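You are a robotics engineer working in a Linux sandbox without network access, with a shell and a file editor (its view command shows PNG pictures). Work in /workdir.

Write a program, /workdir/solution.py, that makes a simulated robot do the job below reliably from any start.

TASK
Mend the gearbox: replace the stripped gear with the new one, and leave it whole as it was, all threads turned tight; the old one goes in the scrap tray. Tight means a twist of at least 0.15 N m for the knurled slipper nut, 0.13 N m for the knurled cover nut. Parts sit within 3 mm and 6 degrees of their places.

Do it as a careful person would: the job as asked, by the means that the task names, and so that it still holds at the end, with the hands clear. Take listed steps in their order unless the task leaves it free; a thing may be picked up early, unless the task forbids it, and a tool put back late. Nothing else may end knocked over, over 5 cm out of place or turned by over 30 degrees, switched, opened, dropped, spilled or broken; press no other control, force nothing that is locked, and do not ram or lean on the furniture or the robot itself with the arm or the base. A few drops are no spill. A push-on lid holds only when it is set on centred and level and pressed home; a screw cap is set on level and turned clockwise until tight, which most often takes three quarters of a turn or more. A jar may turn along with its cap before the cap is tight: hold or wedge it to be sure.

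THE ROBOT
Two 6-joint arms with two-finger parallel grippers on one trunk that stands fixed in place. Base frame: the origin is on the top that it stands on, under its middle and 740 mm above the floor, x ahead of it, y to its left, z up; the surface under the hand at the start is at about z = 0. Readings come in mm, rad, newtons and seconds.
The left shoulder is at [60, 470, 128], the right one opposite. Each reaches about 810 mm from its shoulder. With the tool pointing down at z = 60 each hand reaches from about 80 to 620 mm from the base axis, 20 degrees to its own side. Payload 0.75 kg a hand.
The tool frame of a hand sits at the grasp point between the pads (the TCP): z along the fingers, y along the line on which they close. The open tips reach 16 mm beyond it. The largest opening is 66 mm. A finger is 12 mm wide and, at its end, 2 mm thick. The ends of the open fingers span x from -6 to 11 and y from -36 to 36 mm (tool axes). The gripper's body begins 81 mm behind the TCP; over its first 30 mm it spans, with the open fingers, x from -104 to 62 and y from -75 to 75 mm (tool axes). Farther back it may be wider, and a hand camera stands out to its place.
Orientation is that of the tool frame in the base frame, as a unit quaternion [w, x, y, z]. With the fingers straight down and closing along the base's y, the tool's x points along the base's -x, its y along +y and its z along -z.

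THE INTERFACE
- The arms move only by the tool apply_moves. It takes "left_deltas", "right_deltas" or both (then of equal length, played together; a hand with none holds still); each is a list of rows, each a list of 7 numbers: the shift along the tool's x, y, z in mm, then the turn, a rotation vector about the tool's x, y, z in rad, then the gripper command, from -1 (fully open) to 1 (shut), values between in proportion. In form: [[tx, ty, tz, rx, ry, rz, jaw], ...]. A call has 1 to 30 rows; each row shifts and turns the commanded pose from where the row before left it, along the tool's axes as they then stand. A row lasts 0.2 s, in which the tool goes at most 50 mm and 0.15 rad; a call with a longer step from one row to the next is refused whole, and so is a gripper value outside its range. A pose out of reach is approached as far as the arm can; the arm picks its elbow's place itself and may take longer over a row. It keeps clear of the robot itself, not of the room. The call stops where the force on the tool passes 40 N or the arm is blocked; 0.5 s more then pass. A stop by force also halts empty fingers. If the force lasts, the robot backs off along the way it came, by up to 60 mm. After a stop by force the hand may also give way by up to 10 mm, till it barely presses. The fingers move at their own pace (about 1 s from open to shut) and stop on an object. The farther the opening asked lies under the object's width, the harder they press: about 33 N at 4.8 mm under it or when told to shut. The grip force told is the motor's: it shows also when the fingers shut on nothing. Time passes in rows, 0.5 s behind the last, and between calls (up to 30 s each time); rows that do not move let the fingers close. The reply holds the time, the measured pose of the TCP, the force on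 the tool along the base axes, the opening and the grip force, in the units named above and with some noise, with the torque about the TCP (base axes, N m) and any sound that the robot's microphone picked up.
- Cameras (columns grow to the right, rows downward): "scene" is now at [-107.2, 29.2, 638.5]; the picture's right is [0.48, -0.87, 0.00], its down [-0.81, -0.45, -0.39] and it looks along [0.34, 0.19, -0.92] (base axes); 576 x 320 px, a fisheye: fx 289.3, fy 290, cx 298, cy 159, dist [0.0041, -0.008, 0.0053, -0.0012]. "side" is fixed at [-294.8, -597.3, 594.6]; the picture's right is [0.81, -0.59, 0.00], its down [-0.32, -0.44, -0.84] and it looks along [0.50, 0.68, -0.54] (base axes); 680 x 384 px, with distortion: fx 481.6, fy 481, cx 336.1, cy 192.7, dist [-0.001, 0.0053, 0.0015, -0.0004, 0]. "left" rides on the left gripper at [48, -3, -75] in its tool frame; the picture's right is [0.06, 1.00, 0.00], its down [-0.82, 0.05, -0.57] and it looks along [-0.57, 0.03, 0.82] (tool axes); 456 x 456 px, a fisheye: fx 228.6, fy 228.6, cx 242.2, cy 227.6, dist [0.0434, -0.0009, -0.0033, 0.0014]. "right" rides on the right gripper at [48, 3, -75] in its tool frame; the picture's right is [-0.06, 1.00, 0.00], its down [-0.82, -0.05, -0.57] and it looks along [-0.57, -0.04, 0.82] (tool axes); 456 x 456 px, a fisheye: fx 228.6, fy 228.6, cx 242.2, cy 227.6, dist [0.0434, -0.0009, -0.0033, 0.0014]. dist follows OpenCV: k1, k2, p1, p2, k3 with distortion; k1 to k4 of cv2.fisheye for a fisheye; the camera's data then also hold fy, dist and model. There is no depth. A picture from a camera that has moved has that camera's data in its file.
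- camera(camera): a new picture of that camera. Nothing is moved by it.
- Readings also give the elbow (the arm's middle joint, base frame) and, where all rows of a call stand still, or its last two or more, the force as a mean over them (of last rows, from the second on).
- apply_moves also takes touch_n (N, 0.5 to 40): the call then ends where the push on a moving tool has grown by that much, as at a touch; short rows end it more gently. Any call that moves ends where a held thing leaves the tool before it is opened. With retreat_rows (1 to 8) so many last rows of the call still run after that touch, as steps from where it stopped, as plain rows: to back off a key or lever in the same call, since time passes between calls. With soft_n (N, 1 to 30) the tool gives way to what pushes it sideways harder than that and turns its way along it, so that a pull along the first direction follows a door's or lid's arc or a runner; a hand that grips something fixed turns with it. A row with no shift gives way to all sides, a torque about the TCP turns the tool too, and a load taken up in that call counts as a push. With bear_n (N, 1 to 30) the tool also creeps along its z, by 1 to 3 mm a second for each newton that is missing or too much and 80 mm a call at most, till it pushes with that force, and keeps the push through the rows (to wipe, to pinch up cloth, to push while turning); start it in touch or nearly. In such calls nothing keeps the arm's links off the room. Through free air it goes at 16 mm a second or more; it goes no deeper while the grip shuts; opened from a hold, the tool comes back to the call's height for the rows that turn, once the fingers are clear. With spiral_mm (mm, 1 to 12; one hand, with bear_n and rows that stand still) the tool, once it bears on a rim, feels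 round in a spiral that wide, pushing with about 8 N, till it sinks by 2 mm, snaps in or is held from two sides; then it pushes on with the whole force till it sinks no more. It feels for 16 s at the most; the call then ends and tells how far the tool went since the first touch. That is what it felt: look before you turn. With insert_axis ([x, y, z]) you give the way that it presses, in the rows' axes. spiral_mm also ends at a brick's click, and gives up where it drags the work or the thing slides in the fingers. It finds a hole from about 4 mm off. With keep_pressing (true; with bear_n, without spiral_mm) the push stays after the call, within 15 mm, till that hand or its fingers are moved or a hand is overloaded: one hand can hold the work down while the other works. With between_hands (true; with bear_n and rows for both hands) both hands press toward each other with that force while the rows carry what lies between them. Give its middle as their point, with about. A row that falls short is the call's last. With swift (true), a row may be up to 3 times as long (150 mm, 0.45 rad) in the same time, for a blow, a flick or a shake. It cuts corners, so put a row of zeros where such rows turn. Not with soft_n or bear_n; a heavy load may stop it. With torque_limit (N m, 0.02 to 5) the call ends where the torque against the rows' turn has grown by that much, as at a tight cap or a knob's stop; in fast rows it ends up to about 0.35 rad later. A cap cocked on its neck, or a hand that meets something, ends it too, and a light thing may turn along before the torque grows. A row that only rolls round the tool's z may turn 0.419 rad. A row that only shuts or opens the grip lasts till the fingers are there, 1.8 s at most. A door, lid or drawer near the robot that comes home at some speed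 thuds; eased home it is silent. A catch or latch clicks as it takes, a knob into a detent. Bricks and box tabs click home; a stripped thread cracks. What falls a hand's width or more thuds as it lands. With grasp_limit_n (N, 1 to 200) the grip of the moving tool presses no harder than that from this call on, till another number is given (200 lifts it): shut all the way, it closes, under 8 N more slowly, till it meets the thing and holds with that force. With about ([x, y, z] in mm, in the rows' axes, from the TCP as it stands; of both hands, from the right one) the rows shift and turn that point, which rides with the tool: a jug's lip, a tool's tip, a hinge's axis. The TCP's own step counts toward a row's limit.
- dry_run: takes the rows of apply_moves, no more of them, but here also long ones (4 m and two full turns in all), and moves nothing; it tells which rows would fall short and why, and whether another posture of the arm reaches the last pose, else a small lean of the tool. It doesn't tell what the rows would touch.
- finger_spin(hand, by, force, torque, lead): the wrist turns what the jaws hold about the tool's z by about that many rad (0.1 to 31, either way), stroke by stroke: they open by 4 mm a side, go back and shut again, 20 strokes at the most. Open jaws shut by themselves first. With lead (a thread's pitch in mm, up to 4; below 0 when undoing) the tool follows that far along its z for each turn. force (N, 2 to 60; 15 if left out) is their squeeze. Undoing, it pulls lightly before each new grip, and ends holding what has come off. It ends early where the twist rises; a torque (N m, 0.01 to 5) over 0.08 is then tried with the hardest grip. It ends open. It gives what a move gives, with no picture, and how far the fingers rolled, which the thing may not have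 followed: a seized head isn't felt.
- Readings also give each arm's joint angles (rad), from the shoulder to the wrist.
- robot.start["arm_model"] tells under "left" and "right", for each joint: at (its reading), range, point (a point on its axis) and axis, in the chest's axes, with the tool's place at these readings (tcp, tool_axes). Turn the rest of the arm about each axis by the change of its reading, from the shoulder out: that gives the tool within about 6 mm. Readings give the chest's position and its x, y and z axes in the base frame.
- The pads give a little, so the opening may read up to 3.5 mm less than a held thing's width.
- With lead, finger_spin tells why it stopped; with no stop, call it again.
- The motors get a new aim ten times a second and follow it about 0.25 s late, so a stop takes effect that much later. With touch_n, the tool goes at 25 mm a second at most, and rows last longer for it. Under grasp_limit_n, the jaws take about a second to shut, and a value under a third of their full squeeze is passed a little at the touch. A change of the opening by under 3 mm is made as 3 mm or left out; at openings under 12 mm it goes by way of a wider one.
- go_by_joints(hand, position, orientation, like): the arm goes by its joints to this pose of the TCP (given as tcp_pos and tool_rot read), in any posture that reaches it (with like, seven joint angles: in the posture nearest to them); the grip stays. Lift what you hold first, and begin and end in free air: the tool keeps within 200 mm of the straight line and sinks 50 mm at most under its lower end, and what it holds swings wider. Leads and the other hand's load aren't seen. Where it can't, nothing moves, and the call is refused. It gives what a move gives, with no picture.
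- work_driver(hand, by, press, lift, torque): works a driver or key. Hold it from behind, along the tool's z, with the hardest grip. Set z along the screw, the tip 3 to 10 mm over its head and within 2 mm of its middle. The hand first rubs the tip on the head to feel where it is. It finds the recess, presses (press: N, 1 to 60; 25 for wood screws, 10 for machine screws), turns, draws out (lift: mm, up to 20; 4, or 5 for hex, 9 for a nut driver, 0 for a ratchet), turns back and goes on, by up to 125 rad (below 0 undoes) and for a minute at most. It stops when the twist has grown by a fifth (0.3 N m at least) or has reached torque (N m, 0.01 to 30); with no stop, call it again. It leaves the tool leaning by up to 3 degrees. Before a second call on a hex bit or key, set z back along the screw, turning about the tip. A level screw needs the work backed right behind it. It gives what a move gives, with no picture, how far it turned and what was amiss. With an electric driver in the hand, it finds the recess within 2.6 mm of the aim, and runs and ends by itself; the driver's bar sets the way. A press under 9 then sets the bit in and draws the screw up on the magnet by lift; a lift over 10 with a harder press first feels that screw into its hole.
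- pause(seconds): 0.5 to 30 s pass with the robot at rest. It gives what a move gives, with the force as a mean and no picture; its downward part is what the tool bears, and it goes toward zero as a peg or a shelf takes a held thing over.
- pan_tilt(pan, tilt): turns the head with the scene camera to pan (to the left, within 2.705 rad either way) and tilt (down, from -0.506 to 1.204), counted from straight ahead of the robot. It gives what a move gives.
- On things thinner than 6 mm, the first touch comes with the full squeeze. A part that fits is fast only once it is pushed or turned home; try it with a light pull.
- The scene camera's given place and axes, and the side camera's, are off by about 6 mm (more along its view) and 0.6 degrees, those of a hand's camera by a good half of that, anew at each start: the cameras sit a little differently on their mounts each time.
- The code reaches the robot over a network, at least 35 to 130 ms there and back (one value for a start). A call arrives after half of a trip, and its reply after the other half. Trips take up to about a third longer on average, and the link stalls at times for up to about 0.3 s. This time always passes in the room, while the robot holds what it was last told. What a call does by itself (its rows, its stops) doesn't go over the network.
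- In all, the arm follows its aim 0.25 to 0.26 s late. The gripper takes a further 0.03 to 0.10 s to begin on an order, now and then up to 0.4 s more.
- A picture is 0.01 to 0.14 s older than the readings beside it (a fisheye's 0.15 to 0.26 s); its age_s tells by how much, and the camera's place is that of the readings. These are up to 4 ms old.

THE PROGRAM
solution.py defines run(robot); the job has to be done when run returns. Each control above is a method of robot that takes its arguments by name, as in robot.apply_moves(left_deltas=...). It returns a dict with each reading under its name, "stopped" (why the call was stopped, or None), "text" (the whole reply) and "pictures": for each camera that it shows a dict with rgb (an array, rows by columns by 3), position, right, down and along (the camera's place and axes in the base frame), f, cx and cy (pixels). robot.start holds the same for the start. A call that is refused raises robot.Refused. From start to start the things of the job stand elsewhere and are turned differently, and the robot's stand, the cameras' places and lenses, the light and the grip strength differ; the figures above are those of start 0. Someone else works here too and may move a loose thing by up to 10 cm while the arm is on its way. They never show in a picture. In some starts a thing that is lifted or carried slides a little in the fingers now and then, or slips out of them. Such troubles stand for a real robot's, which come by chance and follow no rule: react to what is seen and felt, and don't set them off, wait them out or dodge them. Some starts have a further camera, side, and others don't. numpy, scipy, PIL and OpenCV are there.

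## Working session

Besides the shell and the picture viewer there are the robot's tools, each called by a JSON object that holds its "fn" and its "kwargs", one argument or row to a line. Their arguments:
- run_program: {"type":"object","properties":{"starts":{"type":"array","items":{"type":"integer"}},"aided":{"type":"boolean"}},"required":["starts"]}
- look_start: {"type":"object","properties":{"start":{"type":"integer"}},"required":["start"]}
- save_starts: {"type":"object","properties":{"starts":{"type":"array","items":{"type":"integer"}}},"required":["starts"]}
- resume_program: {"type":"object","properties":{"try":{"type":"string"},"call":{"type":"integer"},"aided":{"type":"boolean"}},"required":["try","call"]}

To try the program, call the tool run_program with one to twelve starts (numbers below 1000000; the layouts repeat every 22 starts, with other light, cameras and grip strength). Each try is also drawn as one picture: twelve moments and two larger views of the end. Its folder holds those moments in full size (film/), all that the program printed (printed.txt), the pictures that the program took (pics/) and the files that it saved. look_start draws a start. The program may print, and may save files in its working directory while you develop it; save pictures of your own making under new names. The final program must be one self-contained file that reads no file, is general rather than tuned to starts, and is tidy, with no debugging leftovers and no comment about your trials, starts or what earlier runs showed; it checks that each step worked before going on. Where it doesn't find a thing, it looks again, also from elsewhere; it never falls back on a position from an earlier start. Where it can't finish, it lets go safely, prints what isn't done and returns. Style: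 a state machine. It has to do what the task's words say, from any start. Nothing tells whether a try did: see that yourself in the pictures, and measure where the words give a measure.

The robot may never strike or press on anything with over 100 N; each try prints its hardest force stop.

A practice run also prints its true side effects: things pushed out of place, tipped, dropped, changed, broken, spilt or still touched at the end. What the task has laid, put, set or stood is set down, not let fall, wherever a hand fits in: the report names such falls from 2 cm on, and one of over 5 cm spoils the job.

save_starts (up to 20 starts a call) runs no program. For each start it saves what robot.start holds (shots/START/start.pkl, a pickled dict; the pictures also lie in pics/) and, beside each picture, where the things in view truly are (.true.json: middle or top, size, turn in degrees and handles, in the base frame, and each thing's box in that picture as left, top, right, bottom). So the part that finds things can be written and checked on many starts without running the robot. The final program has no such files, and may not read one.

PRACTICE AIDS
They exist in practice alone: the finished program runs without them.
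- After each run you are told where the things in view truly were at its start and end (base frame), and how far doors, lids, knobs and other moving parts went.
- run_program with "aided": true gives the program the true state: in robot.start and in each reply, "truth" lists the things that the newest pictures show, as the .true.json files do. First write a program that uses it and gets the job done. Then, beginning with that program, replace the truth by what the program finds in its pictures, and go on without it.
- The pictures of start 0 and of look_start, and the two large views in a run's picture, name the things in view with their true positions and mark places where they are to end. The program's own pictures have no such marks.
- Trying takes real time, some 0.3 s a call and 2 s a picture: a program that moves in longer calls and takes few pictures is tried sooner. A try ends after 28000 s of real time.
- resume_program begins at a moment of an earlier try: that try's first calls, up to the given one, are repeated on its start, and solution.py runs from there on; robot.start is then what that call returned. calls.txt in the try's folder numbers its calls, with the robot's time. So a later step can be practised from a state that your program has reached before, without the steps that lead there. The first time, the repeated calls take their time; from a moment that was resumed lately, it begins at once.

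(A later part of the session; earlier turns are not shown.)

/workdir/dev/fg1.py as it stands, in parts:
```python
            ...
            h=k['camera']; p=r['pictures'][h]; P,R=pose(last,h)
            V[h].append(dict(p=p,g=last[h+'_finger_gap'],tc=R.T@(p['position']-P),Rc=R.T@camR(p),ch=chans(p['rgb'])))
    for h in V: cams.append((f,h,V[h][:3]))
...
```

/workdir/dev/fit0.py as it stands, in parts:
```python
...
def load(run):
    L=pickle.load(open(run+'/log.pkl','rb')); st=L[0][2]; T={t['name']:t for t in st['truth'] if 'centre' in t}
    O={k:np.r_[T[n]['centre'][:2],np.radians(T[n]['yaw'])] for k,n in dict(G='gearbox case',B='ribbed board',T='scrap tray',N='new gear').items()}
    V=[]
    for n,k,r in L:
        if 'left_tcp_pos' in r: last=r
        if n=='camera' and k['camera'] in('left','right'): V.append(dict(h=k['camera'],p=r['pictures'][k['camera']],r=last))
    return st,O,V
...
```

View /tmp/s.png

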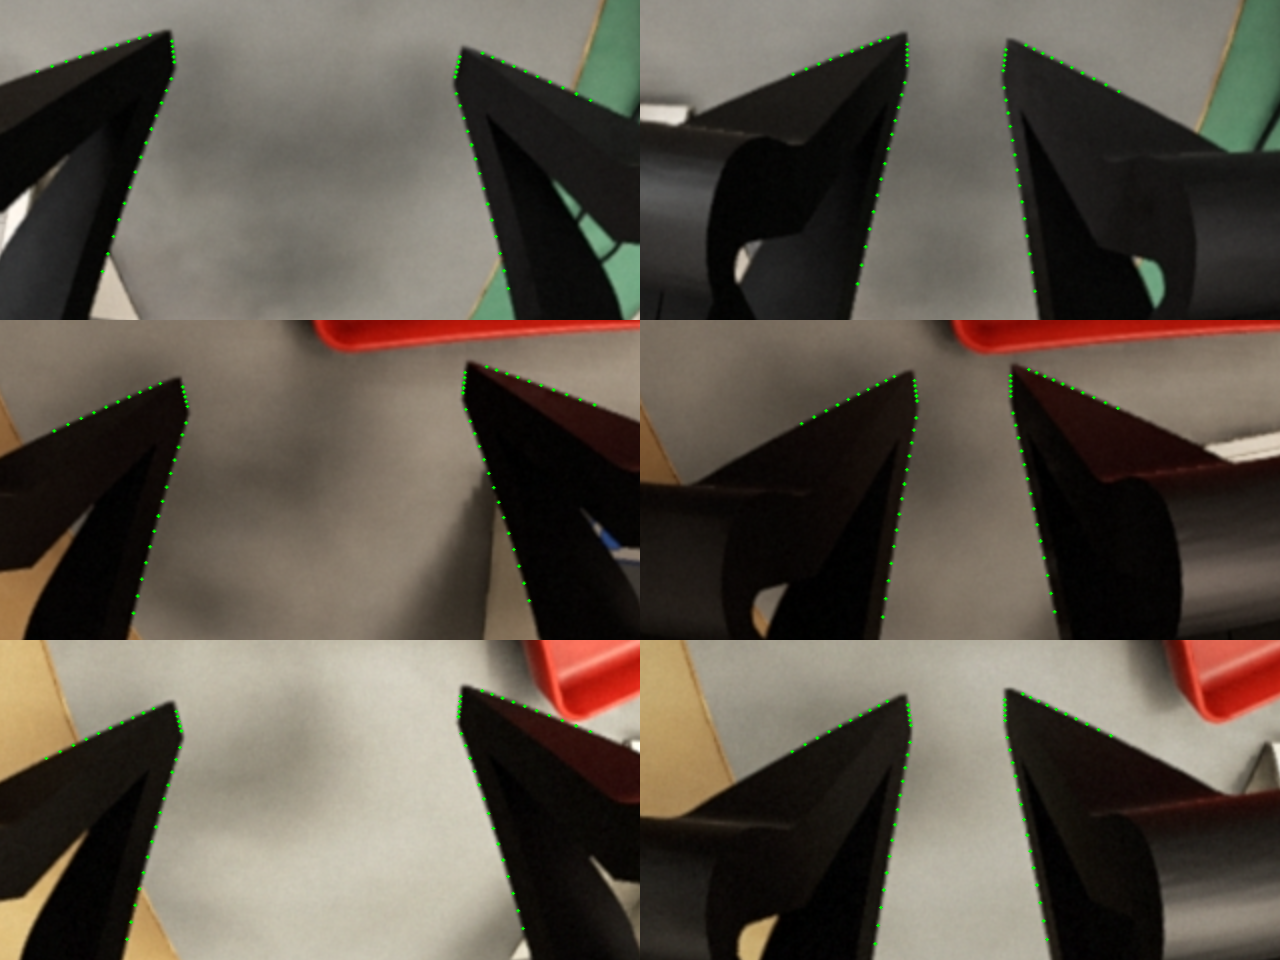

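```bash
cd /workdir; cat > dev/lay.py <<'E'
import json,glob,numpy as np,pickle
def layouts():
    out=[]
    for s in range(22):
        T={}
        for f in glob.glob(f'/workdir/shots/{s}/pics/*.true.json'):
            d=json.load(open(f))
            for t in (d if isinstance(d,list) else d.get('things',d)):
                if 'centre' in t: T[t['name']]=t
        out.append(T)
    return out
if __name__=='__main__':
    st=pickle.load(open('shots/0/start.pkl','rb')); print(np.round(st['arm_model']['left']['range'],2).tolist())
    def lean(p,s,half=0):
        for L in range(0,60):
            for az in np.radians(np.arange(0,360,5)):
                ok=True
                for d in np.radians([-half,0,half]):
                    w=np.array(p)+216*np.array([np.sin(np.radians(L))*np.cos(az+d),np.sin(np.radians(L))*np.sin(az+d),np.cos(np.radians(L))])-[60,470*s,128]
                    ok&=np.linalg.norm(w)<590 and np.arctan2(-s*w[1],w[0])<1.325
                if ok: return L
        return 99
    for s,T in enumerate(layouts()):
        g=T['gearbox case']; a=np.radians(g['yaw']); e=np.array([np.cos(a),np.sin(a)]); c=np.array(g['centre'][:2])
        f=lambda n:(T[n]['centre'][0],T[n]['centre'][1],T[n]['yaw']) if n in T else (0,0,0)
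        t=lambda p,h=0:'%2d/%2d'%(lean(p,1,h),lean(p,-1,h))
        print(s,'G%4d%4d%5d'%f('gearbox case'),'B%4d%5d%5d'%f('ribbed board'),'T%4d%5d%5d'%f('scrap tray'),'L%4d%4d%5d'%f('leaflet'),'| shaft',t([*(c+3*e),145]),'red',t([*(c+3*e),130],25),'nut',t([*(c+59*e),115],25),'cover',t([*(c+3*e),205]),'tray',t([*f('scrap tray')[:2],10]),'gear',t([*f('new gear')[:2],10]))
E
python dev/lay.py
```

```text
[[-3.05, 3.05], [-1.82, 1.22], [0.0, 0.0], [0.03, 3.11], [-3.05, 3.05], [-1.83, 2.2], [-3.05, 3.05]]
0 G 175  26 -102 B 115  227  -89 T 100 -227 -106 L 379   0  -91 | shaft  0/ 3 red  0/ 3 nut  7/ 3 cover  0/ 3 tray 50/ 6 gear  0/99
1 G 201  67 -101 B 133  262  -76 T 180 -191  -65 L 396  21  -95 | shaft  0/ 3 red  0/ 2 nut  0/ 0 cover  0/11 tray 27/ 0 gear  0/99
2 G 180  10 -121 B 157  276  -91 T 221 -237 -112 L 418 117  -87 | shaft  0/ 1 red  0/ 1 nut 12/ 6 cover  0/ 1 tray 40/ 0 gear  0/99
3 G 182  32 -101 B 116  252  -89 T 135 -229 -112 L 361 -29  -89 | shaft  0/ 1 red  0/ 2 nut  4/ 1 cover  0/ 2 tray 44/ 0 gear  0/99
4 G 183 -38 -114 B 172  276  -95 T 193 -251  -79 L 422  79  -87 | shaft  2/ 0 red  2/ 0 nut 23/ 0 cover  4/ 0 tray 45/ 0 gear  0/99
5 G 390 -72  114 B 400 -325   94 T 362  215   77 L 173-110   88 | shaft 23/ 0 red 24/ 0 nut  7/ 0 cover 30/ 2 tray  0/48 gear 99/ 0
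6 G 181  71 -122 B 183  283  -90 T 199 -212  -92 L 421  94  -95 | shaft  0/ 5 red  0/ 8 nut  7/10 cover  0/11 tray 33/ 0 gear  0/99
7 G 396 -58  116 B 377 -343   93 T 354  211  101 L 177-159   86 | shaft 21/ 0 red 22/ 0 nut  4/ 2 cover 28/ 6 tray  0/46 gear 99/ 0
8 G 161  13 -108 B 146  282  -81 T 161 -203  -80 L 421  95 -103 | shaft  4/ 6 red  5/ 6 nut 14/ 7 cover  4/ 6 tray 33/ 0 gear  0/99
9 G 146  24 -115 B 162  273  -92 T 109 -202 -104 L 412  59  -98 | shaft  8/10 red  8/12 nut 19/15 cover  8/10 tray 42/ 5 gear  0/99
10 G 192 -12  -61 B 175  192  -85 T 216 -298 -111 L 431 -66  -94 | shaft  0/ 0 red  0/ 0 nut  1/ 0 cover  0/ 0 tray 99/ 0 gear  0/43
11 G 383 -10   72 B 398 -332   86 T 420  199   74 L 174-138   89 | shaft  9/ 6 red  9/ 5 nut  0/19 cover 17/14 tray  0/52 gear 99/ 0
12 G 194 -41  -98 B 122  249  -90 T 158 -236  -83 L 380 -19  -91 | shaft  0/ 0 red  0/ 0 nut 19/ 0 cover  5/ 0 tray 43/ 0 gear  0/99
13 G 427 -59  117 B 406 -316   95 T 436  178  120 L 176 -67   94 | shaft 25/ 3 red 27/ 2 nut 10/ 7 cover 32/11 tray  0/48 gear 99/ 0
14 G 183  59  -56 B 151  273  -82 T 201 -241  -85 L 418  80  -83 | shaft  0/ 2 red  0/ 3 nut  0/ 0 cover  0/ 8 tray 42/ 0 gear  0/99
15 G 175  32 -100 B 124  244  -89 T 181 -259  -87 L 375 -37  -84 | shaft  0/ 3 red  0/ 4 nut  6/ 2 cover  0/ 3 tray 49/ 0 gear  0/99
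16 G 162  63  -68 B 180  275  -89 T 141 -206 -103 L 423  18  -91 | shaft  0/ 8 red  0/10 nut  0/ 0 cover  0/11 tray 35/ 0 gear  0/99
17 G 146  46  -64 B 162  269  -92 T 141 -224 -112 L 351 111  -91 | shaft  6/11 red  6/12 nut  3/ 2 cover  6/11 tray 42/ 0 gear  0/99
18 G 168  18  -63 B 184  268  -87 T 165 -236 -101 L 419  81  -92 | shaft  2/ 4 red  2/ 4 nut  0/ 0 cover  2/ 4 tray 42/ 0 gear  0/99
19 G 191   9 -123 B 183  256  -88 T 145 -249 -106 L 429  42  -92 | shaft  0/ 0 red  0/ 0 nut  9/ 3 cover  0/ 0 tray 50/ 0 gear  0/99
20 G 161  21  -53 B 136  257  -83 T 135 -202  -73 L 432  57  -73 | shaft  3/ 6 red  3/ 6 nut  0/ 0 cover  3/ 6 tray 36/ 0 gear  0/99
21 G 206   8  -52 B 177  267  -87 T 156 -211 -112 L 431  18  -88 | shaft  0/ 0 red  0/ 0 nut  0/ 0 cover  0/ 0 tray 36/ 0 gear  0/99
```

```bash
mkdir -p /workdir/dev/src; cd /workdir/dev/src; python - <<'E'
import pickle
D,_=pickle.load(open('/tmp/ba0.pkl','rb')); print({k:round(float(v),2) for k,v in D.items()})
E
cat > 10_math.py <<'E'
"""Replace the stripped gear of the gearbox with the new one."""
import cv2
import numpy as np
from scipy.ndimage import gaussian_filter, gaussian_filter1d, map_coordinates
from scipy.optimize import least_squares
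from scipy.spatial.transform import Rotation

UP = np.array([0.0, 0.0, 1.0])
DEG = np.pi / 180


class Trouble(Exception):
    """A step did not work."""


# ---------------------------------------------------------------- geometry

def rot(vector):
    return cv2.Rodrigues(np.asarray(vector, float))[0]


def rotvec(matrix):
    return cv2.Rodrigues(np.ascontiguousarray(matrix))[0].ravel()


def wrap(angle):
    return (angle + np.pi) % (2 * np.pi) - np.pi


def nearest_rotation(matrix):
    u, _, vt = np.linalg.svd(matrix)
    return u @ vt


class Pose:
    """A rigid frame: origin p in mm, axes in the columns of R."""

    def __init__(self, p=(0, 0, 0), R=None):
        self.p = np.array(p, float)
        self.R = np.eye(3) if R is None else R

    @staticmethod
    def upright(x, y, z=0.0, yaw=0.0):
        return Pose((x, y, z), rot(UP * yaw))

    def __mul__(self, other):
        return Pose(self.p + self.R @ other.p, self.R @ other.R)

    def __call__(self, points):
        return np.asarray(points, float) @ self.R.T + self.p

    def inv(self):
        return Pose(-self.R.T @ self.p, self.R.T)

    def shifted(self, shift):
        return Pose(self.p + shift, self.R)

    def nudged(self, step):
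        """Shifted by step[:3] and turned about its own origin by step[3:], in the outer axes."""
        return Pose(self.p + step[:3], rot(step[3:]) @ self.R)

    def step_to(self, other):
        return np.r_[other.p - self.p, rotvec(other.R @ self.R.T)]

    @property
    def yaw(self):
        return np.arctan2(self.R[1, 0], self.R[0, 0])

    @property
    def tilt(self):
        return np.arccos(min(1.0, abs(self.R[2, 2])))


def grip_axes(yaw, lean=0.0):
    """Tool axes with the fingers down, leaning about the level line on which they close."""
    return rot(UP * yaw) @ rot((0, lean, 0)) @ np.diag([-1.0, 1.0, -1.0])
E
cat > 20_arm.py <<'E'


# ---------------------------------------------------------------- the arms

JOINTS = [0, 1, 3, 4, 5, 6]
TIP = Pose((2.5, 0, 16))        # the middle between the fingertips, from the TCP
WIDEST = 66.0
BASE_TURN_LIMIT = 1.33          # beyond it the arm would meet the trunk
WRIST_REACH = 596.0


class Arm:
    """One arm. Its poses are those of the fingertips, corrected by the calibration."""

    def __init__(self, robot, side):
        self.robot, self.side = robot, side
        model = robot.start['arm_model'][side]
        chest = np.array(robot.start['chest position'], float)
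        self.home = np.array(model['at'])[JOINTS]
        self.range = np.array(model['range'])[JOINTS]
        self.axes = np.array(model['axis'])[JOINTS]
        self.axes /= np.linalg.norm(self.axes, axis=1)[:, None]
        self.pivots = np.array(model['point'])[JOINTS] + chest
        self.tool = Pose(model['tcp'] + chest, nearest_rotation(np.array(model['tool_axes']).T))
        self.shoulder = self.pivots[1]
        self.sign = np.sign(self.shoulder[1])
        self.offset = np.zeros(6)       # true joint angles less the read ones
        self.mount = None               # the camera's pose from the fingertips
        self.sag = np.zeros(6)          # middle of each joint's dead band
        self.way = np.zeros(6)          # the way each joint was last sent
        self.jaw = -1.0
        self.read(robot.start)
        self.aim, self.sent = self.q.copy(), self.tcp

    # -- kinematics

    def chain(self, q):
        """The TCP's pose at joint angles q, and each joint's axis and pivot."""
        R, t = np.eye(3), np.zeros(3)
        axes, pivots = np.empty((6, 3)), np.empty((6, 3))
        for i, turn in enumerate(q - self.home):
            axes[i], pivots[i] = R @ self.axes[i], R @ self.pivots[i] + t
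            R = R @ rot(self.axes[i] * turn)
            t = pivots[i] - R @ self.pivots[i]
        return Pose(t, R) * self.tool, axes, pivots

    def jacobian(self, q, point=TIP):
        tcp, axes, pivots = self.chain(q)
        pose = tcp * point
        return pose, np.vstack([np.cross(axes, pose.p - pivots).T, axes.T])

    def pose_at(self, q):
        return self.chain(q + self.offset)[0] * TIP

    @property
    def pose(self):
        return self.pose_at(self.q)

    def solve(self, pose, seed=None):
        """Joint readings that put the fingertips at the pose, or None if it is out of reach."""
        wrist = pose((0, 0, -216)) - self.shoulder
        if np.linalg.norm(wrist) > WRIST_REACH + 4:
            return None
        if seed is None:
            q = np.array([np.arctan2(-self.sign * wrist[1], wrist[0]), 0.3, 1.1, 0, 1.7, 0])
            tcp, axes, _ = self.chain(q)
            q[5] = rotvec(pose.R @ tcp.R.T) @ axes[5]
        else:
            q = seed + self.offset
        for _ in range(40):
            at, J = self.jacobian(q)
            step = np.linalg.lstsq(J, at.step_to(pose), rcond=None)[0]
            size = np.abs(step).max()
            q += step * min(1.0, 0.3 / (size + 1e-12))
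            if size < 1e-5:
                q -= self.offset
                return q if q[0] < BASE_TURN_LIMIT and self.within_range(q) else None
        return None

    def within_range(self, q):
        return np.all(q > self.range[:, 0] + 0.03) and np.all(q < self.range[:, 1] - 0.03)

    def read(self, reply):
        """Take in the readings; the TCP's pose refines the rounded joint angles."""
        self.reply = reply
        w, x, y, z = reply[self.side + '_tool_rot']
        self.tcp = Pose(reply[self.side + '_tcp_pos'], Rotation.from_quat([x, y, z, w]).as_matrix())
        q = np.array(reply[self.side + '_joint angles'])[JOINTS]
        at, J = self.jacobian(q, Pose())
        weight = 1 / np.array([0.12] * 3 + [0.001] * 3)
        system = np.vstack([J * weight[:, None], np.eye(6) / 0.0006])
        self.q = q + np.linalg.lstsq(system, np.r_[at.step_to(self.tcp) * weight, np.zeros(6)], rcond=None)[0]
        self.gap = reply[self.side + '_finger_gap']

    # -- motion

    def dead_band(self, q):
        """How far friction keeps each joint behind its aim."""
        reach = np.linalg.norm((self.chain(q)[2][4] - self.shoulder)[:2])
        return np.array([1.8, np.clip(8.5 + (reach - 300) * 0.025, 7, 15), 7, 3.3, 3.2, 2.2]) / 1000

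    def send(self, aims, **options):
        """Play joint aims, one a row. Tells whether all were played."""
        for first in range(0, len(aims), 30):
            rows = []
            for aim in aims[first:first + 30]:
                tcp = self.chain(aim)[0]
                step = self.sent.inv() * tcp
                rows.append([float(v) for v in (*step.p, *rotvec(step.R), self.jaw)])
                self.aim, self.sent = aim, tcp
            self.read(self.robot.apply_moves(**{self.side + '_deltas': rows}, **options))
            if self.reply['stopped'] or 'out of reach' in self.reply['text']:
                self.aim, self.sent = self.q.copy(), self.tcp
                self.way = np.zeros(6)
                return False
        return True

    def follow(self, path, free=True):
        """Run through joint readings, with the aim led by the friction of each joint that moves."""
        start, aims = self.q, []
        last, aim, travel = start, self.aim, np.zeros(6)
        for q in path:
            way = np.where(np.abs(q - last) > 2e-4, np.sign(q - last), 0)
            travel = np.where(way * self.way < 0, 0, travel) + np.abs(q - last)
            self.way = np.where(way != 0, way, self.way)
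            aim = np.where(way != 0, q + self.sag + way * self.dead_band(q), aim)
            last = np.where(way != 0, q, last)
            aims.append(aim)
        done = self.send(aims)
        if done and free:
            lag = self.aim - self.q - self.way * self.dead_band(self.q)
            self.sag = np.where(travel > 2e-4, lag, self.sag)
        return done

    def line(self, targets, step, turn=0.13):
        """Joint readings along straight lines through the target poses."""
        path, at, q = [], self.pose, self.q
        for target in targets:
            way = at.step_to(target)
            count = int(max(1, np.linalg.norm(way[:3]) / step + 0.999, np.linalg.norm(way[3:]) / turn + 0.999))
            for i in range(count):
                q = self.solve(at.nudged(way * (i + 1) / count), q)
                if q is None:
                    raise Trouble(f'the {self.side} hand cannot reach {np.round(target.p)}')
                path.append(q)
            at = target
        return path

    def move(self, *targets, step=30.0, free=True):
        return self.follow(self.line(targets, step), free)

    def settle(self, target, within=0.3, tries=4):
        """Work off what is left of the way to the target; the wrist only if it is plainly off."""
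        for _ in range(tries):
            at, J = self.jacobian(self.q + self.offset)
            miss = at.step_to(target)
            if np.linalg.norm(miss[:3]) < within and np.linalg.norm(miss[3:]) < 0.012:
                break
            step = np.linalg.solve(J, miss)
            step[3:] *= np.abs(step[3:]) > 0.006
            step[:3] = np.linalg.solve(J[:3, :3], miss[:3] - J[:3, 3:] @ step[3:])
            step[:3] *= np.abs(step[:3]) * np.linalg.norm(J[:3, :3], axis=0) > within / 2.5
            self.follow([self.q + step])
        return np.linalg.norm(self.pose.p - target.p)

    def set_gap(self, gap, force=None):
        """Open or shut the fingers to a gap; with a force, they press no harder."""
        self.jaw = float(np.clip(1 - 2 * gap / WIDEST, -1, 1))
        self.send([self.aim], **({} if force is None else {'grasp_limit_n': force}))
E
cat > 30_vision.py <<'E'


# ---------------------------------------------------------------- pictures

FINGER = np.array([[12.4, 18.6, -38], [4.85, 2, 0], [4.85, 0, 0], [-4.85, 0, 0], [-21.6, 4.6, -46]])


def finger_outline(gap, side):
    return (FINGER + (0, gap / 2, 0)) * (1, side, 1)


class Shot:
    """A picture, with the camera's pose and colour channels in which the things stand out."""

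    def __init__(self, picture):
        self.rgb = picture['rgb']
        self.focal = np.array([picture['f'], picture.get('fy', picture['f'])])
        self.centre = np.array([picture['cx'], picture['cy']])
        self.dist = picture['dist']
        axes = np.array([picture['right'], picture['down'], picture['along']], float).T
        self.camera = Pose(picture['position'], nearest_rotation(axes))
        self.size = np.array(self.rgb.shape[1::-1])
        self.masked = np.zeros(self.rgb.shape[:2], np.uint8)
        self.channels = {}

    def channel(self, name):
        if name not in self.channels:
            r, g, b = np.moveaxis(self.rgb.astype(np.float32), 2, 0)
            grey = (r + g + b) / 3
            self.channels[name] = {
                'light': lambda: np.log(grey + 12),
                'dark': lambda: -np.log(grey + 12),
                'black': lambda: -grey / 100,
                'blue': lambda: (b - r) / (grey + 25),
                'yellow': lambda: (r - b) / (grey + 25) * 1.3,
                'red': lambda: (r - g) / (grey + 25),
                'green': lambda: (g - (r + b) / 2) / (grey + 25) * 1.5}[name]()
        return self.channels[name]

    def lens(self, points):
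        """Pixels of points given in the camera's axes."""
        radius = np.hypot(points[..., 0], points[..., 1]) + 1e-9
        angle = np.arctan2(radius, points[..., 2])
        bent = angle * np.polyval([*self.dist[::-1], 1], angle ** 2)
        return points[..., :2] * (bent / radius)[..., None] * self.focal + self.centre

    def project(self, points):
        return self.lens(self.camera.inv()(points))

    def on_level(self, pixels, z):
        """Where the rays through the pixels meet the level z."""
        flat = (np.asarray(pixels, float) - self.centre) / self.focal
        bent = np.linalg.norm(flat, axis=-1, keepdims=True) + 1e-9
        angle = bent
        for _ in range(5):
            angle = bent / np.polyval([*self.dist[::-1], 1], angle ** 2)
        rays = np.concatenate([flat / bent * np.sin(angle), np.cos(angle)], -1) @ self.camera.R.T
        return self.camera.p + rays * ((z - self.camera.p[2]) / np.minimum(rays[..., 2:], -1e-3))

    def mask_hand(self, mount, gap):
        """Mask what the fingers and the lens's rim hide."""
        width, height = self.size
        rows, columns = np.mgrid[:height, :width]
        masked = (np.hypot(columns - self.centre[0], rows - self.centre[1]) > 255) | (rows > 385)
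        masked = masked.astype(np.uint8)
        for side, border in ((-1, 0), (1, width)):
            corners = finger_outline(gap, side)
            corners[4] += (corners[4] - corners[3]) * 0.15
            dense = np.vstack([np.linspace(a, b, 6) for a, b in zip(corners, corners[1:])])
            line = self.lens(mount.inv()(dense))
            polygon = np.vstack([[border, line[0, 1] - 10], line, [line[-1, 0], height], [border, height]])
            cv2.fillPoly(masked, [np.round(polygon).astype(np.int32)], 1)
        self.masked = cv2.dilate(masked, cv2.getStructuringElement(cv2.MORPH_ELLIPSE, (7, 7)))

    def shows(self, pixels):
        inside = np.all((pixels > 5) & (pixels < self.size - 6), axis=-1)
        index = np.clip(np.round(pixels).astype(int), 0, self.size - 1)
        return inside & (self.masked[index[..., 1], index[..., 0]] == 0)

    def find_edges(self, channel, pixels, normals, reach):
        """The steepest fall of the channel along each normal: its pixel and a weight."""
        steps = np.arange(-reach - 2, reach + 2.01, 0.5)
        across = normals[:, ::-1] * (-1, 1)
        grid = (pixels[:, None, None] + normals[:, None, None] * steps[:, None, None]
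                + across[:, None, None] * np.array([-1.2, 0, 1.2])[:, None])
        values = map_coordinates(self.channel(channel), [grid[..., 1], grid[..., 0]], order=1, mode='nearest')
        fall = -2 * gaussian_filter1d(values.mean(2), 1.6, axis=1, order=1, mode='nearest')
        peak = (fall >= np.roll(fall, 1, 1)) & (fall >= np.roll(fall, -1, 1)) & (np.abs(steps) <= reach)
        score = np.minimum(fall, 0.25) * peak * np.exp(-0.6 * (steps / reach) ** 2)
        best, row = np.clip(score.argmax(1), 1, len(steps) - 2), np.arange(len(pixels))
        before, top, after = fall[row, best - 1], fall[row, best], fall[row, best + 1]
        finer = np.clip(0.5 * (before - after) / np.minimum(before - 2 * top + after, -1e-9), -1, 1)
        found = pixels + normals * (steps[best] + finer / 2)[:, None]
        return found, np.clip((top - 0.012) / 0.04, 0, 1) * peak[row, best]


class Prism:
    """An upright convex piece of a thing. Its rim is looked for as a fall of one channel outward.

    rim: 'outline' (far top and near foot), 'top', 'far', 'near' or None. A hole hides nothing.
    """

    def __init__(self, outline, foot, top, channel=None, rim=None, solid=True):
        self.points, self.normals = outline
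        self.foot, self.top, self.channel, self.rim, self.solid = foot, top, channel, rim, solid
        self.faces = np.vstack([np.c_[self.normals, np.zeros(len(self.normals))], UP, -UP])
        self.depths = np.r_[(self.points * self.normals).sum(1), top, -foot]

    def edge(self, eye):
        """Rim points that are seen from the eye, and their outward normals."""
        near = ((eye[:2] - self.points) * self.normals).sum(1) > 0
        z = np.where(near & (self.rim != 'top'), self.foot, self.top)
        keep = {'far': ~near, 'near': near}.get(self.rim, np.ones(len(z), bool))
        return np.c_[self.points, z][keep], self.faces[:-2][keep]

    def hides(self, eye, points, margin):
        room = self.depths + margin - self.faces @ eye
        rate = (points - eye) @ self.faces.T
        with np.errstate(all='ignore'):
            at = room / rate
        enter = np.maximum(np.where(rate < 0, at, 0).max(1), 0)
        leave = np.where(rate > 0, at, 1).min(1)
        return enter < np.minimum(leave, 1 - (2 * margin + 0.5) / np.linalg.norm(points - eye, axis=1))


def circle(radius, x=0.0, y=0.0, count=36):
    angles = (np.arange(count) + 0.5) * 2 * np.pi / count
    normals = np.c_[np.cos(angles), np.sin(angles)]
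    return normals * radius + (x, y), normals


def rectangle(length, width, corner=0.0, x=0.0):
    points, normals = [], []
    for side in (1, -1):
        for along in np.linspace(-0.47, 0.47, 16):
            points.append((x + along * (length - 2 * corner), side * width / 2))
            normals.append((0.0, side))
        for along in np.linspace(-0.45, 0.45, 10):
            points.append((x + side * length / 2, along * (width - 2 * corner)))
            normals.append((side, 0.0))
    return np.array(points), np.array(normals)


def egg(x0, r0, x1, r1):
    """The hull of two circles on the x axis."""
    split = np.arccos((r0 - r1) / (x1 - x0))
    large, small = np.linspace(split, 2 * np.pi - split, 26), np.linspace(-split, split, 10)
    angles = np.r_[large, small, [split] * 9, [-split] * 9]
    share = np.r_[[0] * 26, [1] * 10, np.linspace(0.1, 0.9, 9), np.linspace(0.1, 0.9, 9)]
    normals = np.c_[np.cos(angles), np.sin(angles)]
    return normals * (r0 + (r1 - r0) * share)[:, None] + np.c_[x0 + (x1 - x0) * share, 0 * share], normals


class Edges:
    """Rim points of a model as a shot should show them, and where it does show them."""

    def __init__(self, shot, model, pose, others=()):
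        self.shot = shot
        to_camera = shot.camera.inv() * pose
        eye = to_camera.inv().p
        points, normals, channels = [np.zeros((0, 3))], [np.zeros((0, 3))], []
        for prism in model:
            if prism.rim is None:
                continue
            rim, outward = prism.edge(eye)
            seen = shot.shows(shot.lens(to_camera(rim)))
            for other in model:
                if other is not prism and other.solid and seen.any():
                    seen &= ~other.hides(eye, rim, 0.6)
            for blocker, place in others:
                back = place.inv()
                for other in blocker:
                    if other.solid and seen.any():
                        seen &= ~other.hides(back(shot.camera.p), back(pose(rim)), 1.2)
            points.append(rim[seen])
            normals.append(outward[seen])
            channels += [prism.channel] * seen.sum()
        self.points, outward, self.channels = np.vstack(points), np.vstack(normals), np.array(channels)
        self.pixels = shot.lens(to_camera(self.points))
        along = shot.lens(to_camera(self.points + 0.2 * np.cross(UP, outward))) - self.pixels
        out = shot.lens(to_camera(self.points + 0.2 * outward)) - self.pixels
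        self.normals = along[:, ::-1] * (1, -1) / np.linalg.norm(along, axis=1)[:, None]
        self.normals *= np.sign((self.normals * out).sum(1))[:, None]
        self.found, self.weights = self.pixels.copy(), np.zeros(len(self.points))

    def match(self, reach):
        for channel in set(self.channels):
            own = self.channels == channel
            self.found[own], self.weights[own] = self.shot.find_edges(
                channel, self.pixels[own], self.normals[own], reach)
        return self

    def misses(self, to_camera):
        return ((self.shot.lens(to_camera(self.points)) - self.found) * self.normals).sum(1)

    def scores(self, pixels):
        """How well the picture's edges back each of many sets of pixels for the points."""
        index = np.clip(np.round(pixels).astype(int), 0, self.shot.size - 1)
        total = np.zeros(len(pixels))
        for channel in set(self.channels):
            own = self.channels == channel
            dx, dy = (gaussian_filter(self.shot.channel(channel), 1.6, order=order) * (self.shot.masked == 0)
                      for order in ((0, 1), (1, 0)))
            x, y = index[:, own, 0], index[:, own, 1]
            fall = -dx[y, x] * self.normals[own, 0] - dy[y, x] * self.normals[own, 1]
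            total += np.clip(fall, 0, 0.06).sum(1)
        return total


class Fit:
    """The pose of a model that best matches a shot, near a guess.

    spread: how far each of the six freedoms may be off the guess (mm, rad; in the base axes).
    """

    def __init__(self, shot, model, guess, spread, others=(), reaches=(6, 4, 2.5, 2), start=None):
        spread = np.asarray(spread, float)
        state = guess.step_to(start) / spread if start else np.zeros(6)
        back = shot.camera.inv()
        self.pose, self.good, self.count = start or guess, 0, 0
        for reach in reaches:
            edges = self.edges = Edges(shot, model, self.pose, others).match(reach)
            if len(edges.points) < 6:
                return
            for _ in range(4):
                def misses(x):
                    return edges.misses(back * guess.nudged(x * spread))
                miss = misses(state)
                slope = np.stack([(misses(state + unit) - miss) / 1e-3 for unit in np.eye(6) * 1e-3], 1)
                weight = edges.weights / (1 + (miss / (0.25 * reach)) ** 2) / (0.5 * reach) ** 2
                information = slope.T @ (slope * weight[:, None]) + np.eye(6)
                state = state - np.linalg.solve(information, slope.T @ (weight * miss) + state)
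            self.pose = guess.nudged(state * spread)
        self.good = int(((np.abs(edges.misses(back * self.pose)) < 0.9) & (edges.weights > 0.3)).sum())
        self.count = len(edges.points)
        self.doubt = np.sqrt(np.diag(np.linalg.inv(information))) * spread

    @property
    def share(self):
        return self.good / max(self.count, 1)


def search(shot, model, guess, shift, turn=0.0, others=(), step=1.5):
    """The best of a grid of level shifts and turns of the guess."""
    edges = Edges(shot, model, guess, others)
    if len(edges.points) < 6:
        return guess
    shifts = np.arange(-(shift // step), shift // step + 1) * step
    shifts = np.array([(x, y, 0) for x in shifts for y in shifts])
    best = (-1, None)
    turns = np.arange(-(turn // (1.5 * DEG)), turn // (1.5 * DEG) + 1) * 1.5 * DEG
    pixels = [shot.project(guess.nudged(np.r_[0, 0, 0, 0, 0, a])(edges.points) + shifts[:, None]) for a in turns]
    best = int(edges.scores(np.concatenate(pixels)).argmax())
    return guess.nudged(np.r_[shifts[best % len(shifts)], 0, 0, turns[best // len(shifts)]])


def fit_fingers(shots, mount):
    """The camera's pose from the fingertips, by the fingers' outlines in shots with their gaps."""
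    spread = np.array([4, 4, 5] + [0.35 * DEG] * 3)

    def samples(gap):
        points, tangents = [], []
        for side in (1, -1):
            corners = finger_outline(gap, side)
            for i, shares in ((0, np.linspace(0.2, 0.9, 10)), (2, np.linspace(0.25, 0.8, 5)),
                              (3, np.linspace(0.06, 1, 14))):
                run = corners[i + 1] - corners[i]
                points.append(corners[i] + run * shares[:, None])
                tangents.append(np.tile(run * side, (len(shares), 1)))
        return np.vstack(points), np.vstack(tangents)

    def outline(shot, gap, camera):
        points, tangents = samples(gap)
        pixels = shot.lens(camera.inv()(points))
        along = shot.lens(camera.inv()(points + 0.01 * tangents)) - pixels
        return points, pixels, along[:, ::-1] * (-1, 1) / np.linalg.norm(along, axis=1)[:, None]

    grid = np.mgrid[-8:8.1:1, -8:8.1:1, -14:14.1:2].reshape(3, -1).T @ mount.R.T
    total = 0
    for shot, gap in shots[:3]:
        points, _, normals = outline(shot, gap, mount)
        pixels = shot.lens(mount.inv()(points - grid[:, None]))
        dark = shot.channel('black')
        inner, outer = (map_coordinates(dark, (pixels + s * normals)[..., ::-1].transpose(2, 0, 1), order=1)
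                        for s in (-2, 2))
        total = total + np.clip(inner - outer, 0, 0.5).sum(1)
    state = np.r_[grid[total.argmax()], 0, 0, 0] / spread
    for reach in (4, 2, 2):
        matches = []
        for shot, gap in shots:
            points, pixels, normals = outline(shot, gap, mount.nudged(state * spread))
            matches.append((shot, points, normals, *shot.find_edges('black', pixels, normals, reach)))

        def misses(x):
            back = mount.nudged(x * spread).inv()
            return np.concatenate([((shot.lens(back(points)) - found) * normals).sum(1) * weights
                                   for shot, points, normals, found, weights in matches] + [0.3 * x])
        state = least_squares(misses, state, loss='cauchy', f_scale=0.25 * reach).x
    return mount.nudged(state * spread)
E
```

```text
{'p0': 5.43, 'b0': 2.3, 't0': 3.86, 'pt': 10.17, 'bx0': 3.06, 'br0': 35.73, 'bx1': 58.45, 'br1': 18.14, 'bz0': 62.77, 'bz1': 74.5, 'cx0': 3.01, 'cr0': 33.39, 'cx1': 58.99, 'cr1': 15.54, 'cz': 99.0, 'kr': 14.58, 'kx': 3.18, 'kz': 138.0, 'nr': 9.09, 'nx': 59.0, 'nz': 112.0, 'sx': -48.88, 'sy': 0.03, 'sr': 6.98, 'sz': 76.8, 'sri': 3.91, 'bt': 6.0, 'r1': 33.0, 'r2': 66.0, 'rw': 5.0, 'rl': 100.0, 'tw': 148.61, 'th': 109.44, 'tz': 24.53, 'tw0': 147.08, 'th0': 106.81, 'gr': 27.98, 'gz': 13.95, 'hx': -42.0, 'hr': 31.0, 'hz': 56.0, 'pw': 175.66, 'ph': 101.55, 'bw': 181.51, 'bh': 121.31}
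```

```bash
cd /workdir/dev/src; cat > 40_models.py <<'E'


# ---------------------------------------------------------------- the things

STUD_X = 56.0       # the cover's stud, from the shaft along the gearbox

CASE = [
    Prism(rectangle(175, 101, x=-3), 4, 10, 'dark', 'outline', solid=False),
    Prism(egg(0, 35.8, 55.5, 18.1), 62.8, 66, 'blue', 'outline'),
    Prism(circle(7, -52, count=16), 56, 76.7, 'light', 'top'),
    Prism(circle(3.9, -52, count=12), 56, 76.7, 'dark', 'top', solid=False),
    Prism(circle(33, -45), 8, 56),
    Prism(egg(-3, 24, 42, 22), 8, 60)]
COVER = [
    Prism(egg(0, 33.4, 56, 15.6), 0, 33, 'light', 'top'),
    Prism(circle(14.6), 33, 72, 'light', 'top')]
COVER_NUT = [Prism(circle(9.5, count=24), 0, 13, 'blue', 'outline')]
BOARD = [Prism(rectangle(181, 121), 2, 6, 'yellow', 'outline', solid=False)]
TRAY = [Prism(rectangle(148.6, 109.4, 14), 23, 24.5, 'red', 'far'),
        Prism(rectangle(147, 106.8, 14), 3.8, 5, 'red', 'near', solid=False)]


def placed(model, x, z):
    """The model's pieces moved along x and up."""
    return [Prism((p.points + (x, 0), p.normals), p.foot + z, p.top + z, p.channel, p.rim, p.solid)
            for p in model]


WHOLE = CASE + placed(COVER, 0, 66) + placed(COVER_NUT, STUD_X, 99)
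E
cat > 50_survey.py <<'E'


# ---------------------------------------------------------------- calibration

class Survey:
    """Finds the arms' joint offsets and the fixed things' places from many hand pictures."""

    def __init__(self, arms, places, models):
        self.arms, self.places, self.models = arms, places, models
        self.first = dict(places)
        self.views = []

    def add(self, arm, shot):
        rough = sum(view[0] is arm for view in self.views) < 2
        self.views.append((arm, arm.q.copy(), shot, {}))
        for name, model in self.models.items():
            guess = self.places[name]
            others = [(self.models[n], self.places[n]) for n in self.models if n != name]
            if len(Edges(shot, model, guess, others).points) < 30:
                continue
            start = search(shot, model, guess, 45 if rough else 18, (9 if rough else 5) * DEG, others, 3)
            fit = Fit(shot, model, start, [6, 6, 12] + [4 * DEG] * 3, others, (8, 5, 3, 2))
            if fit.share > 0.55 and fit.good > 22:
                self.views[-1][3][name] = fit.edges
        self.solve()
        return bool(self.views[-1][3])

    def refine(self):
        for arm, q, shot, seen in self.views:
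            shot.camera = arm.pose_at(q) * arm.mount
            for name in seen:
                others = [(self.models[n], self.places[n]) for n in self.models if n != name]
                seen[name] = Edges(shot, self.models[name], self.places[name], others).match(3)
        return self.solve()

    def solve(self):
        names = list(self.places)

        def unpack(x):
            offsets = {arm: x[6 * i:6 * i + 6] / 100 for i, arm in enumerate(self.arms)}
            rest = x[6 * len(self.arms):].reshape(-1, 3)
            return offsets, {name: self.first[name].nudged(np.array([dx, dy, 0, 0, 0, turn / 100]))
                             for name, (dx, dy, turn) in zip(names, rest)}

        def misses(x):
            offsets, places = unpack(x)
            parts = [x / prior]
            for arm, q, _, seen in self.views:
                back = (arm.chain(q + offsets[arm])[0] * TIP * arm.mount).inv()
                parts += [edges.misses(back * places[name]) * edges.weights / 3 for name, edges in seen.items()]
            return np.concatenate(parts)

        prior = np.array([3, 3, 3, 10, 10, 10] * len(self.arms) + [30, 30, 15] * len(names), float)
        x = np.concatenate([arm.offset * 100 for arm in self.arms]
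                           + [self.first[n].step_to(self.places[n])[[0, 1, 5]] * (1, 1, 100) for n in names])
        result = least_squares(misses, x, loss='soft_l1', f_scale=0.4, max_nfev=12)
        offsets, places = unpack(result.x)
        self.places.update(places)
        for arm in self.arms:
            arm.offset = offsets[arm]
        return 3 * np.median(np.abs(result.fun[len(x):])) if len(result.fun) > len(x) else np.inf
E
cat > ../devlib.py <<'E'


# ---- development helpers
import pickle, os, time
np.set_printoptions(linewidth=200, suppress=True, precision=2)
class Proxy:
    def __init__(s, robot):
        s.r = robot; s.start = robot.start; s.Refused = robot.Refused; s.n = 0; s.log = [('start', {}, robot.start)]; s.truth = {}; s.note(robot.start)
    def note(s, r):
        for t in r.get('truth', []) or []:
            if 'centre' in t: s.truth[t['name']] = t
    def __getattr__(s, name):
        def call(**k):
            r = getattr(s.r, name)(**k); s.n += 1; s.note(r)
            s.log.append((name, k, {a: b for a, b in r.items() if a != 'pictures'}))
            if r.get('stopped') or 'out of reach' in r['text'] or 'sound' in r['text']: print('  !!', s.n, name, r.get('stopped'), [l for l in r['text'].split('\n') if not l.startswith(('left', 'right', 'chest', 'head', 'time'))])
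            return r
        return call
class Pk(pickle.Pickler):
    def persistent_id(s, o): return 'robot' if isinstance(o, Proxy) else None
    def reducer_override(s, o):
        if isinstance(o, type) and o.__module__ == Pose.__module__: return (eval, ('__import__("builtins").CLS["%s"]' % o.__name__,))
        return NotImplemented
def dump(o, fn):
    with open(fn, 'wb') as f: Pk(f).dump(o)
def undump(fn, robot=None):
    import builtins; builtins.CLS = globals()
    class Up(pickle.Unpickler):
        def persistent_load(s, i): return robot
    return Up(open(fn, 'rb')).load()
def overlay(shot, edges, sc=2):
    im = cv2.resize(shot.rgb, None, fx=sc, fy=sc, interpolation=cv2.INTER_CUBIC)
    for e in edges:
        for u, f, w in zip(e.pixels, e.found, e.weights):
            cv2.circle(im, tuple(((u + .5) * sc * 16 - 8).astype(int)), 17, (0, 255, 0) if w > .3 and np.linalg.norm(u - f) < .9 else (255, 0, 255), -1, cv2.LINE_AA, 4)
    return im
def saveim(fn, im): cv2.imwrite(fn, np.ascontiguousarray(im[..., ::-1]))
def tpose(t, dx=0): 
    return Pose.upright(*t['centre'][:2], 0, t['yaw'] * DEG) * Pose((dx, 0, 0))
E
cat > ../x1.py <<'E'
class X: pass
def shoot(S, arm, tag=''):
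    time.sleep(0.2)
    shot = Shot(arm.robot.camera(camera=arm.side)['pictures'][arm.side])
    if arm.mount is None: arm.mount = (arm.tcp * TIP).inv() * shot.camera
    shot.camera = arm.pose * arm.mount; shot.mask_hand(arm.mount, arm.gap)
    shot.q = arm.q.copy(); shot.side = arm.side; shot.gap = arm.gap; shot.tag = tag; shot.n = arm.robot.n; shot.truth = dict(arm.robot.truth)
    S.shots.append(shot)
    return shot
def natural(arm, p): return np.arctan2(p[1] - arm.shoulder[1], p[0] - arm.shoulder[0])
def reachable(arm, p, R):
    p = np.array(p, float)
    for i in range(30):
        q = arm.solve(Pose(p, R))
        if q is not None and q[0] < 1.27 and np.linalg.norm(Pose(p, R)((0, 0, -216)) - arm.shoulder) < 575: return Pose(p, R)
        p = p + [3 if p[0] < 280 else -4, arm.sign * 8, 0]
    raise Trouble('no view')
def rest(arm):
    arm.move(Pose([arm.pose.p[0], arm.pose.p[1], max(arm.pose.p[2], 180)], arm.pose.R), Pose([230 if arm.pose.p[0] < 300 else 330, arm.sign * 330, 200], grip_axes(natural(arm, [260, arm.sign * 330]))))
def checkpoint(S, name):
    for s in S.shots: s.channels = {}
    S.n = S.robot.n; dump(S, name + '.pkl'); pickle.dump(S.robot.log, open('log.pkl', 'wb')); print('checkpoint', name, S.robot.n, S.robot.log[-1][2].get('time'))
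def calibrate(robot):
    S = X(); S.robot = robot; S.shots = []; T = robot.truth
    S.arms = arms = [Arm(robot, 'left'), Arm(robot, 'right')]
    S.places = dict(case=tpose(T['gearbox case'], 3), board=tpose(T['ribbed board']), tray=tpose(T['scrap tray']))
    sv = Survey(arms, S.places, dict(case=WHOLE, board=BOARD, tray=TRAY))
    famA = S.places['case'].p[0] < 300
    for a in arms:
        p = a.pose.p
        a.move(Pose([p[0] - 60 if famA else p[0] + 20, p[1], max(p[2], 250)], a.pose.R)); rest(a)
    for a in arms:
        own = min(('board', 'tray'), key=lambda n: -a.sign * S.places[n].p[1]); P = S.places[own].p; G = S.places['case'].p
        fs = []
        for gap in (66, 30):
            a.set_gap(gap); fs.append((shoot(S, a, 'fingers'), a.gap))
        m0 = a.mount; a.mount = fit_fingers(fs, a.mount); print(a.side, 'mount', m0.step_to(a.mount) * [1, 1, 1, 57, 57, 57]); a.set_gap(66)
        for c, z, yaw, lean in ((P, 150, -.6, 0), (P, 110, .9, 0), (G, 200, 1.2, 0), (G, 175, 0, .25), (G, 175, -1.2, 0), (G, 175, -2.3, 0), (G, 165, -.5, -.25), (G, 165, .6, 0)):
            t = reachable(a, [c[0], c[1], z], grip_axes(natural(a, c) + a.sign * -yaw, lean))
            up = Pose([*a.pose.p[:2], 190], a.pose.R)
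            a.move(*([up] if a.pose.p[2] < 140 else []), t); e = a.pose.step_to(t)
            t0 = time.process_time(); ok = sv.add(a, shoot(S, a, 'survey'))
            print(a.side, 'miss', e * [1, 1, 1, 1e3, 1e3, 1e3], 'sag', a.sag * 1e3, {k: len(v.points) for k, v in sv.views[-1][3].items()}, a.offset / DEG, round(time.process_time() - t0, 1))
        rest(a)
    print('median', sv.refine(), sv.refine(), [a.offset / DEG for a in arms])
    for k, n, dx in (('case', 'gearbox case', 3), ('board', 'ribbed board', 0), ('tray', 'scrap tray', 0)): print(k, tpose(T[n], dx).step_to(S.places[k]) * [1, 1, 1, 57, 57, 57])
    checkpoint(S, 'cal')
    return S
E
cat > ../build.sh <<'E'
#!/bin/bash
# build.sh extra files...
cd /workdir/dev; cat src/*.py "$@" > /workdir/solution.py
E
chmod +x ../build.sh; cat > ../m.py <<'E'
def run(robot):
    calibrate(Proxy(robot))
E
../build.sh devlib.py x1.py m.py; cd /workdir; python - <<'E'
import pickle,solution as s,numpy as np
class R: start=pickle.load(open('shots/0/start.pkl','rb'))
for h in ('left','right'):
    a=s.Arm(R,h); print(a.q,a.pose.p,a.shoulder,a.solve(a.pose),a.solve(s.Pose([200,a.sign*100,100],s.grip_axes(1,.1))))
E
```

```text
[ 0.9   0.24  1.21 -0.    1.71  0.89] [320.93 140.48 226.03] [ 60.  470.  127.9] [ 0.9   0.24  1.21 -0.    1.71  0.89] [1.16 0.14 1.78 0.09 1.17 2.12]
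[ 0.9   0.26  1.18 -0.    1.72  0.89] [ 323.57 -134.6   226.65] [  60.  -470.   127.9] [ 0.9   0.26  1.18 -0.    1.72  0.89] [1.2  0.25 1.62 0.02 1.37 0.19]
```

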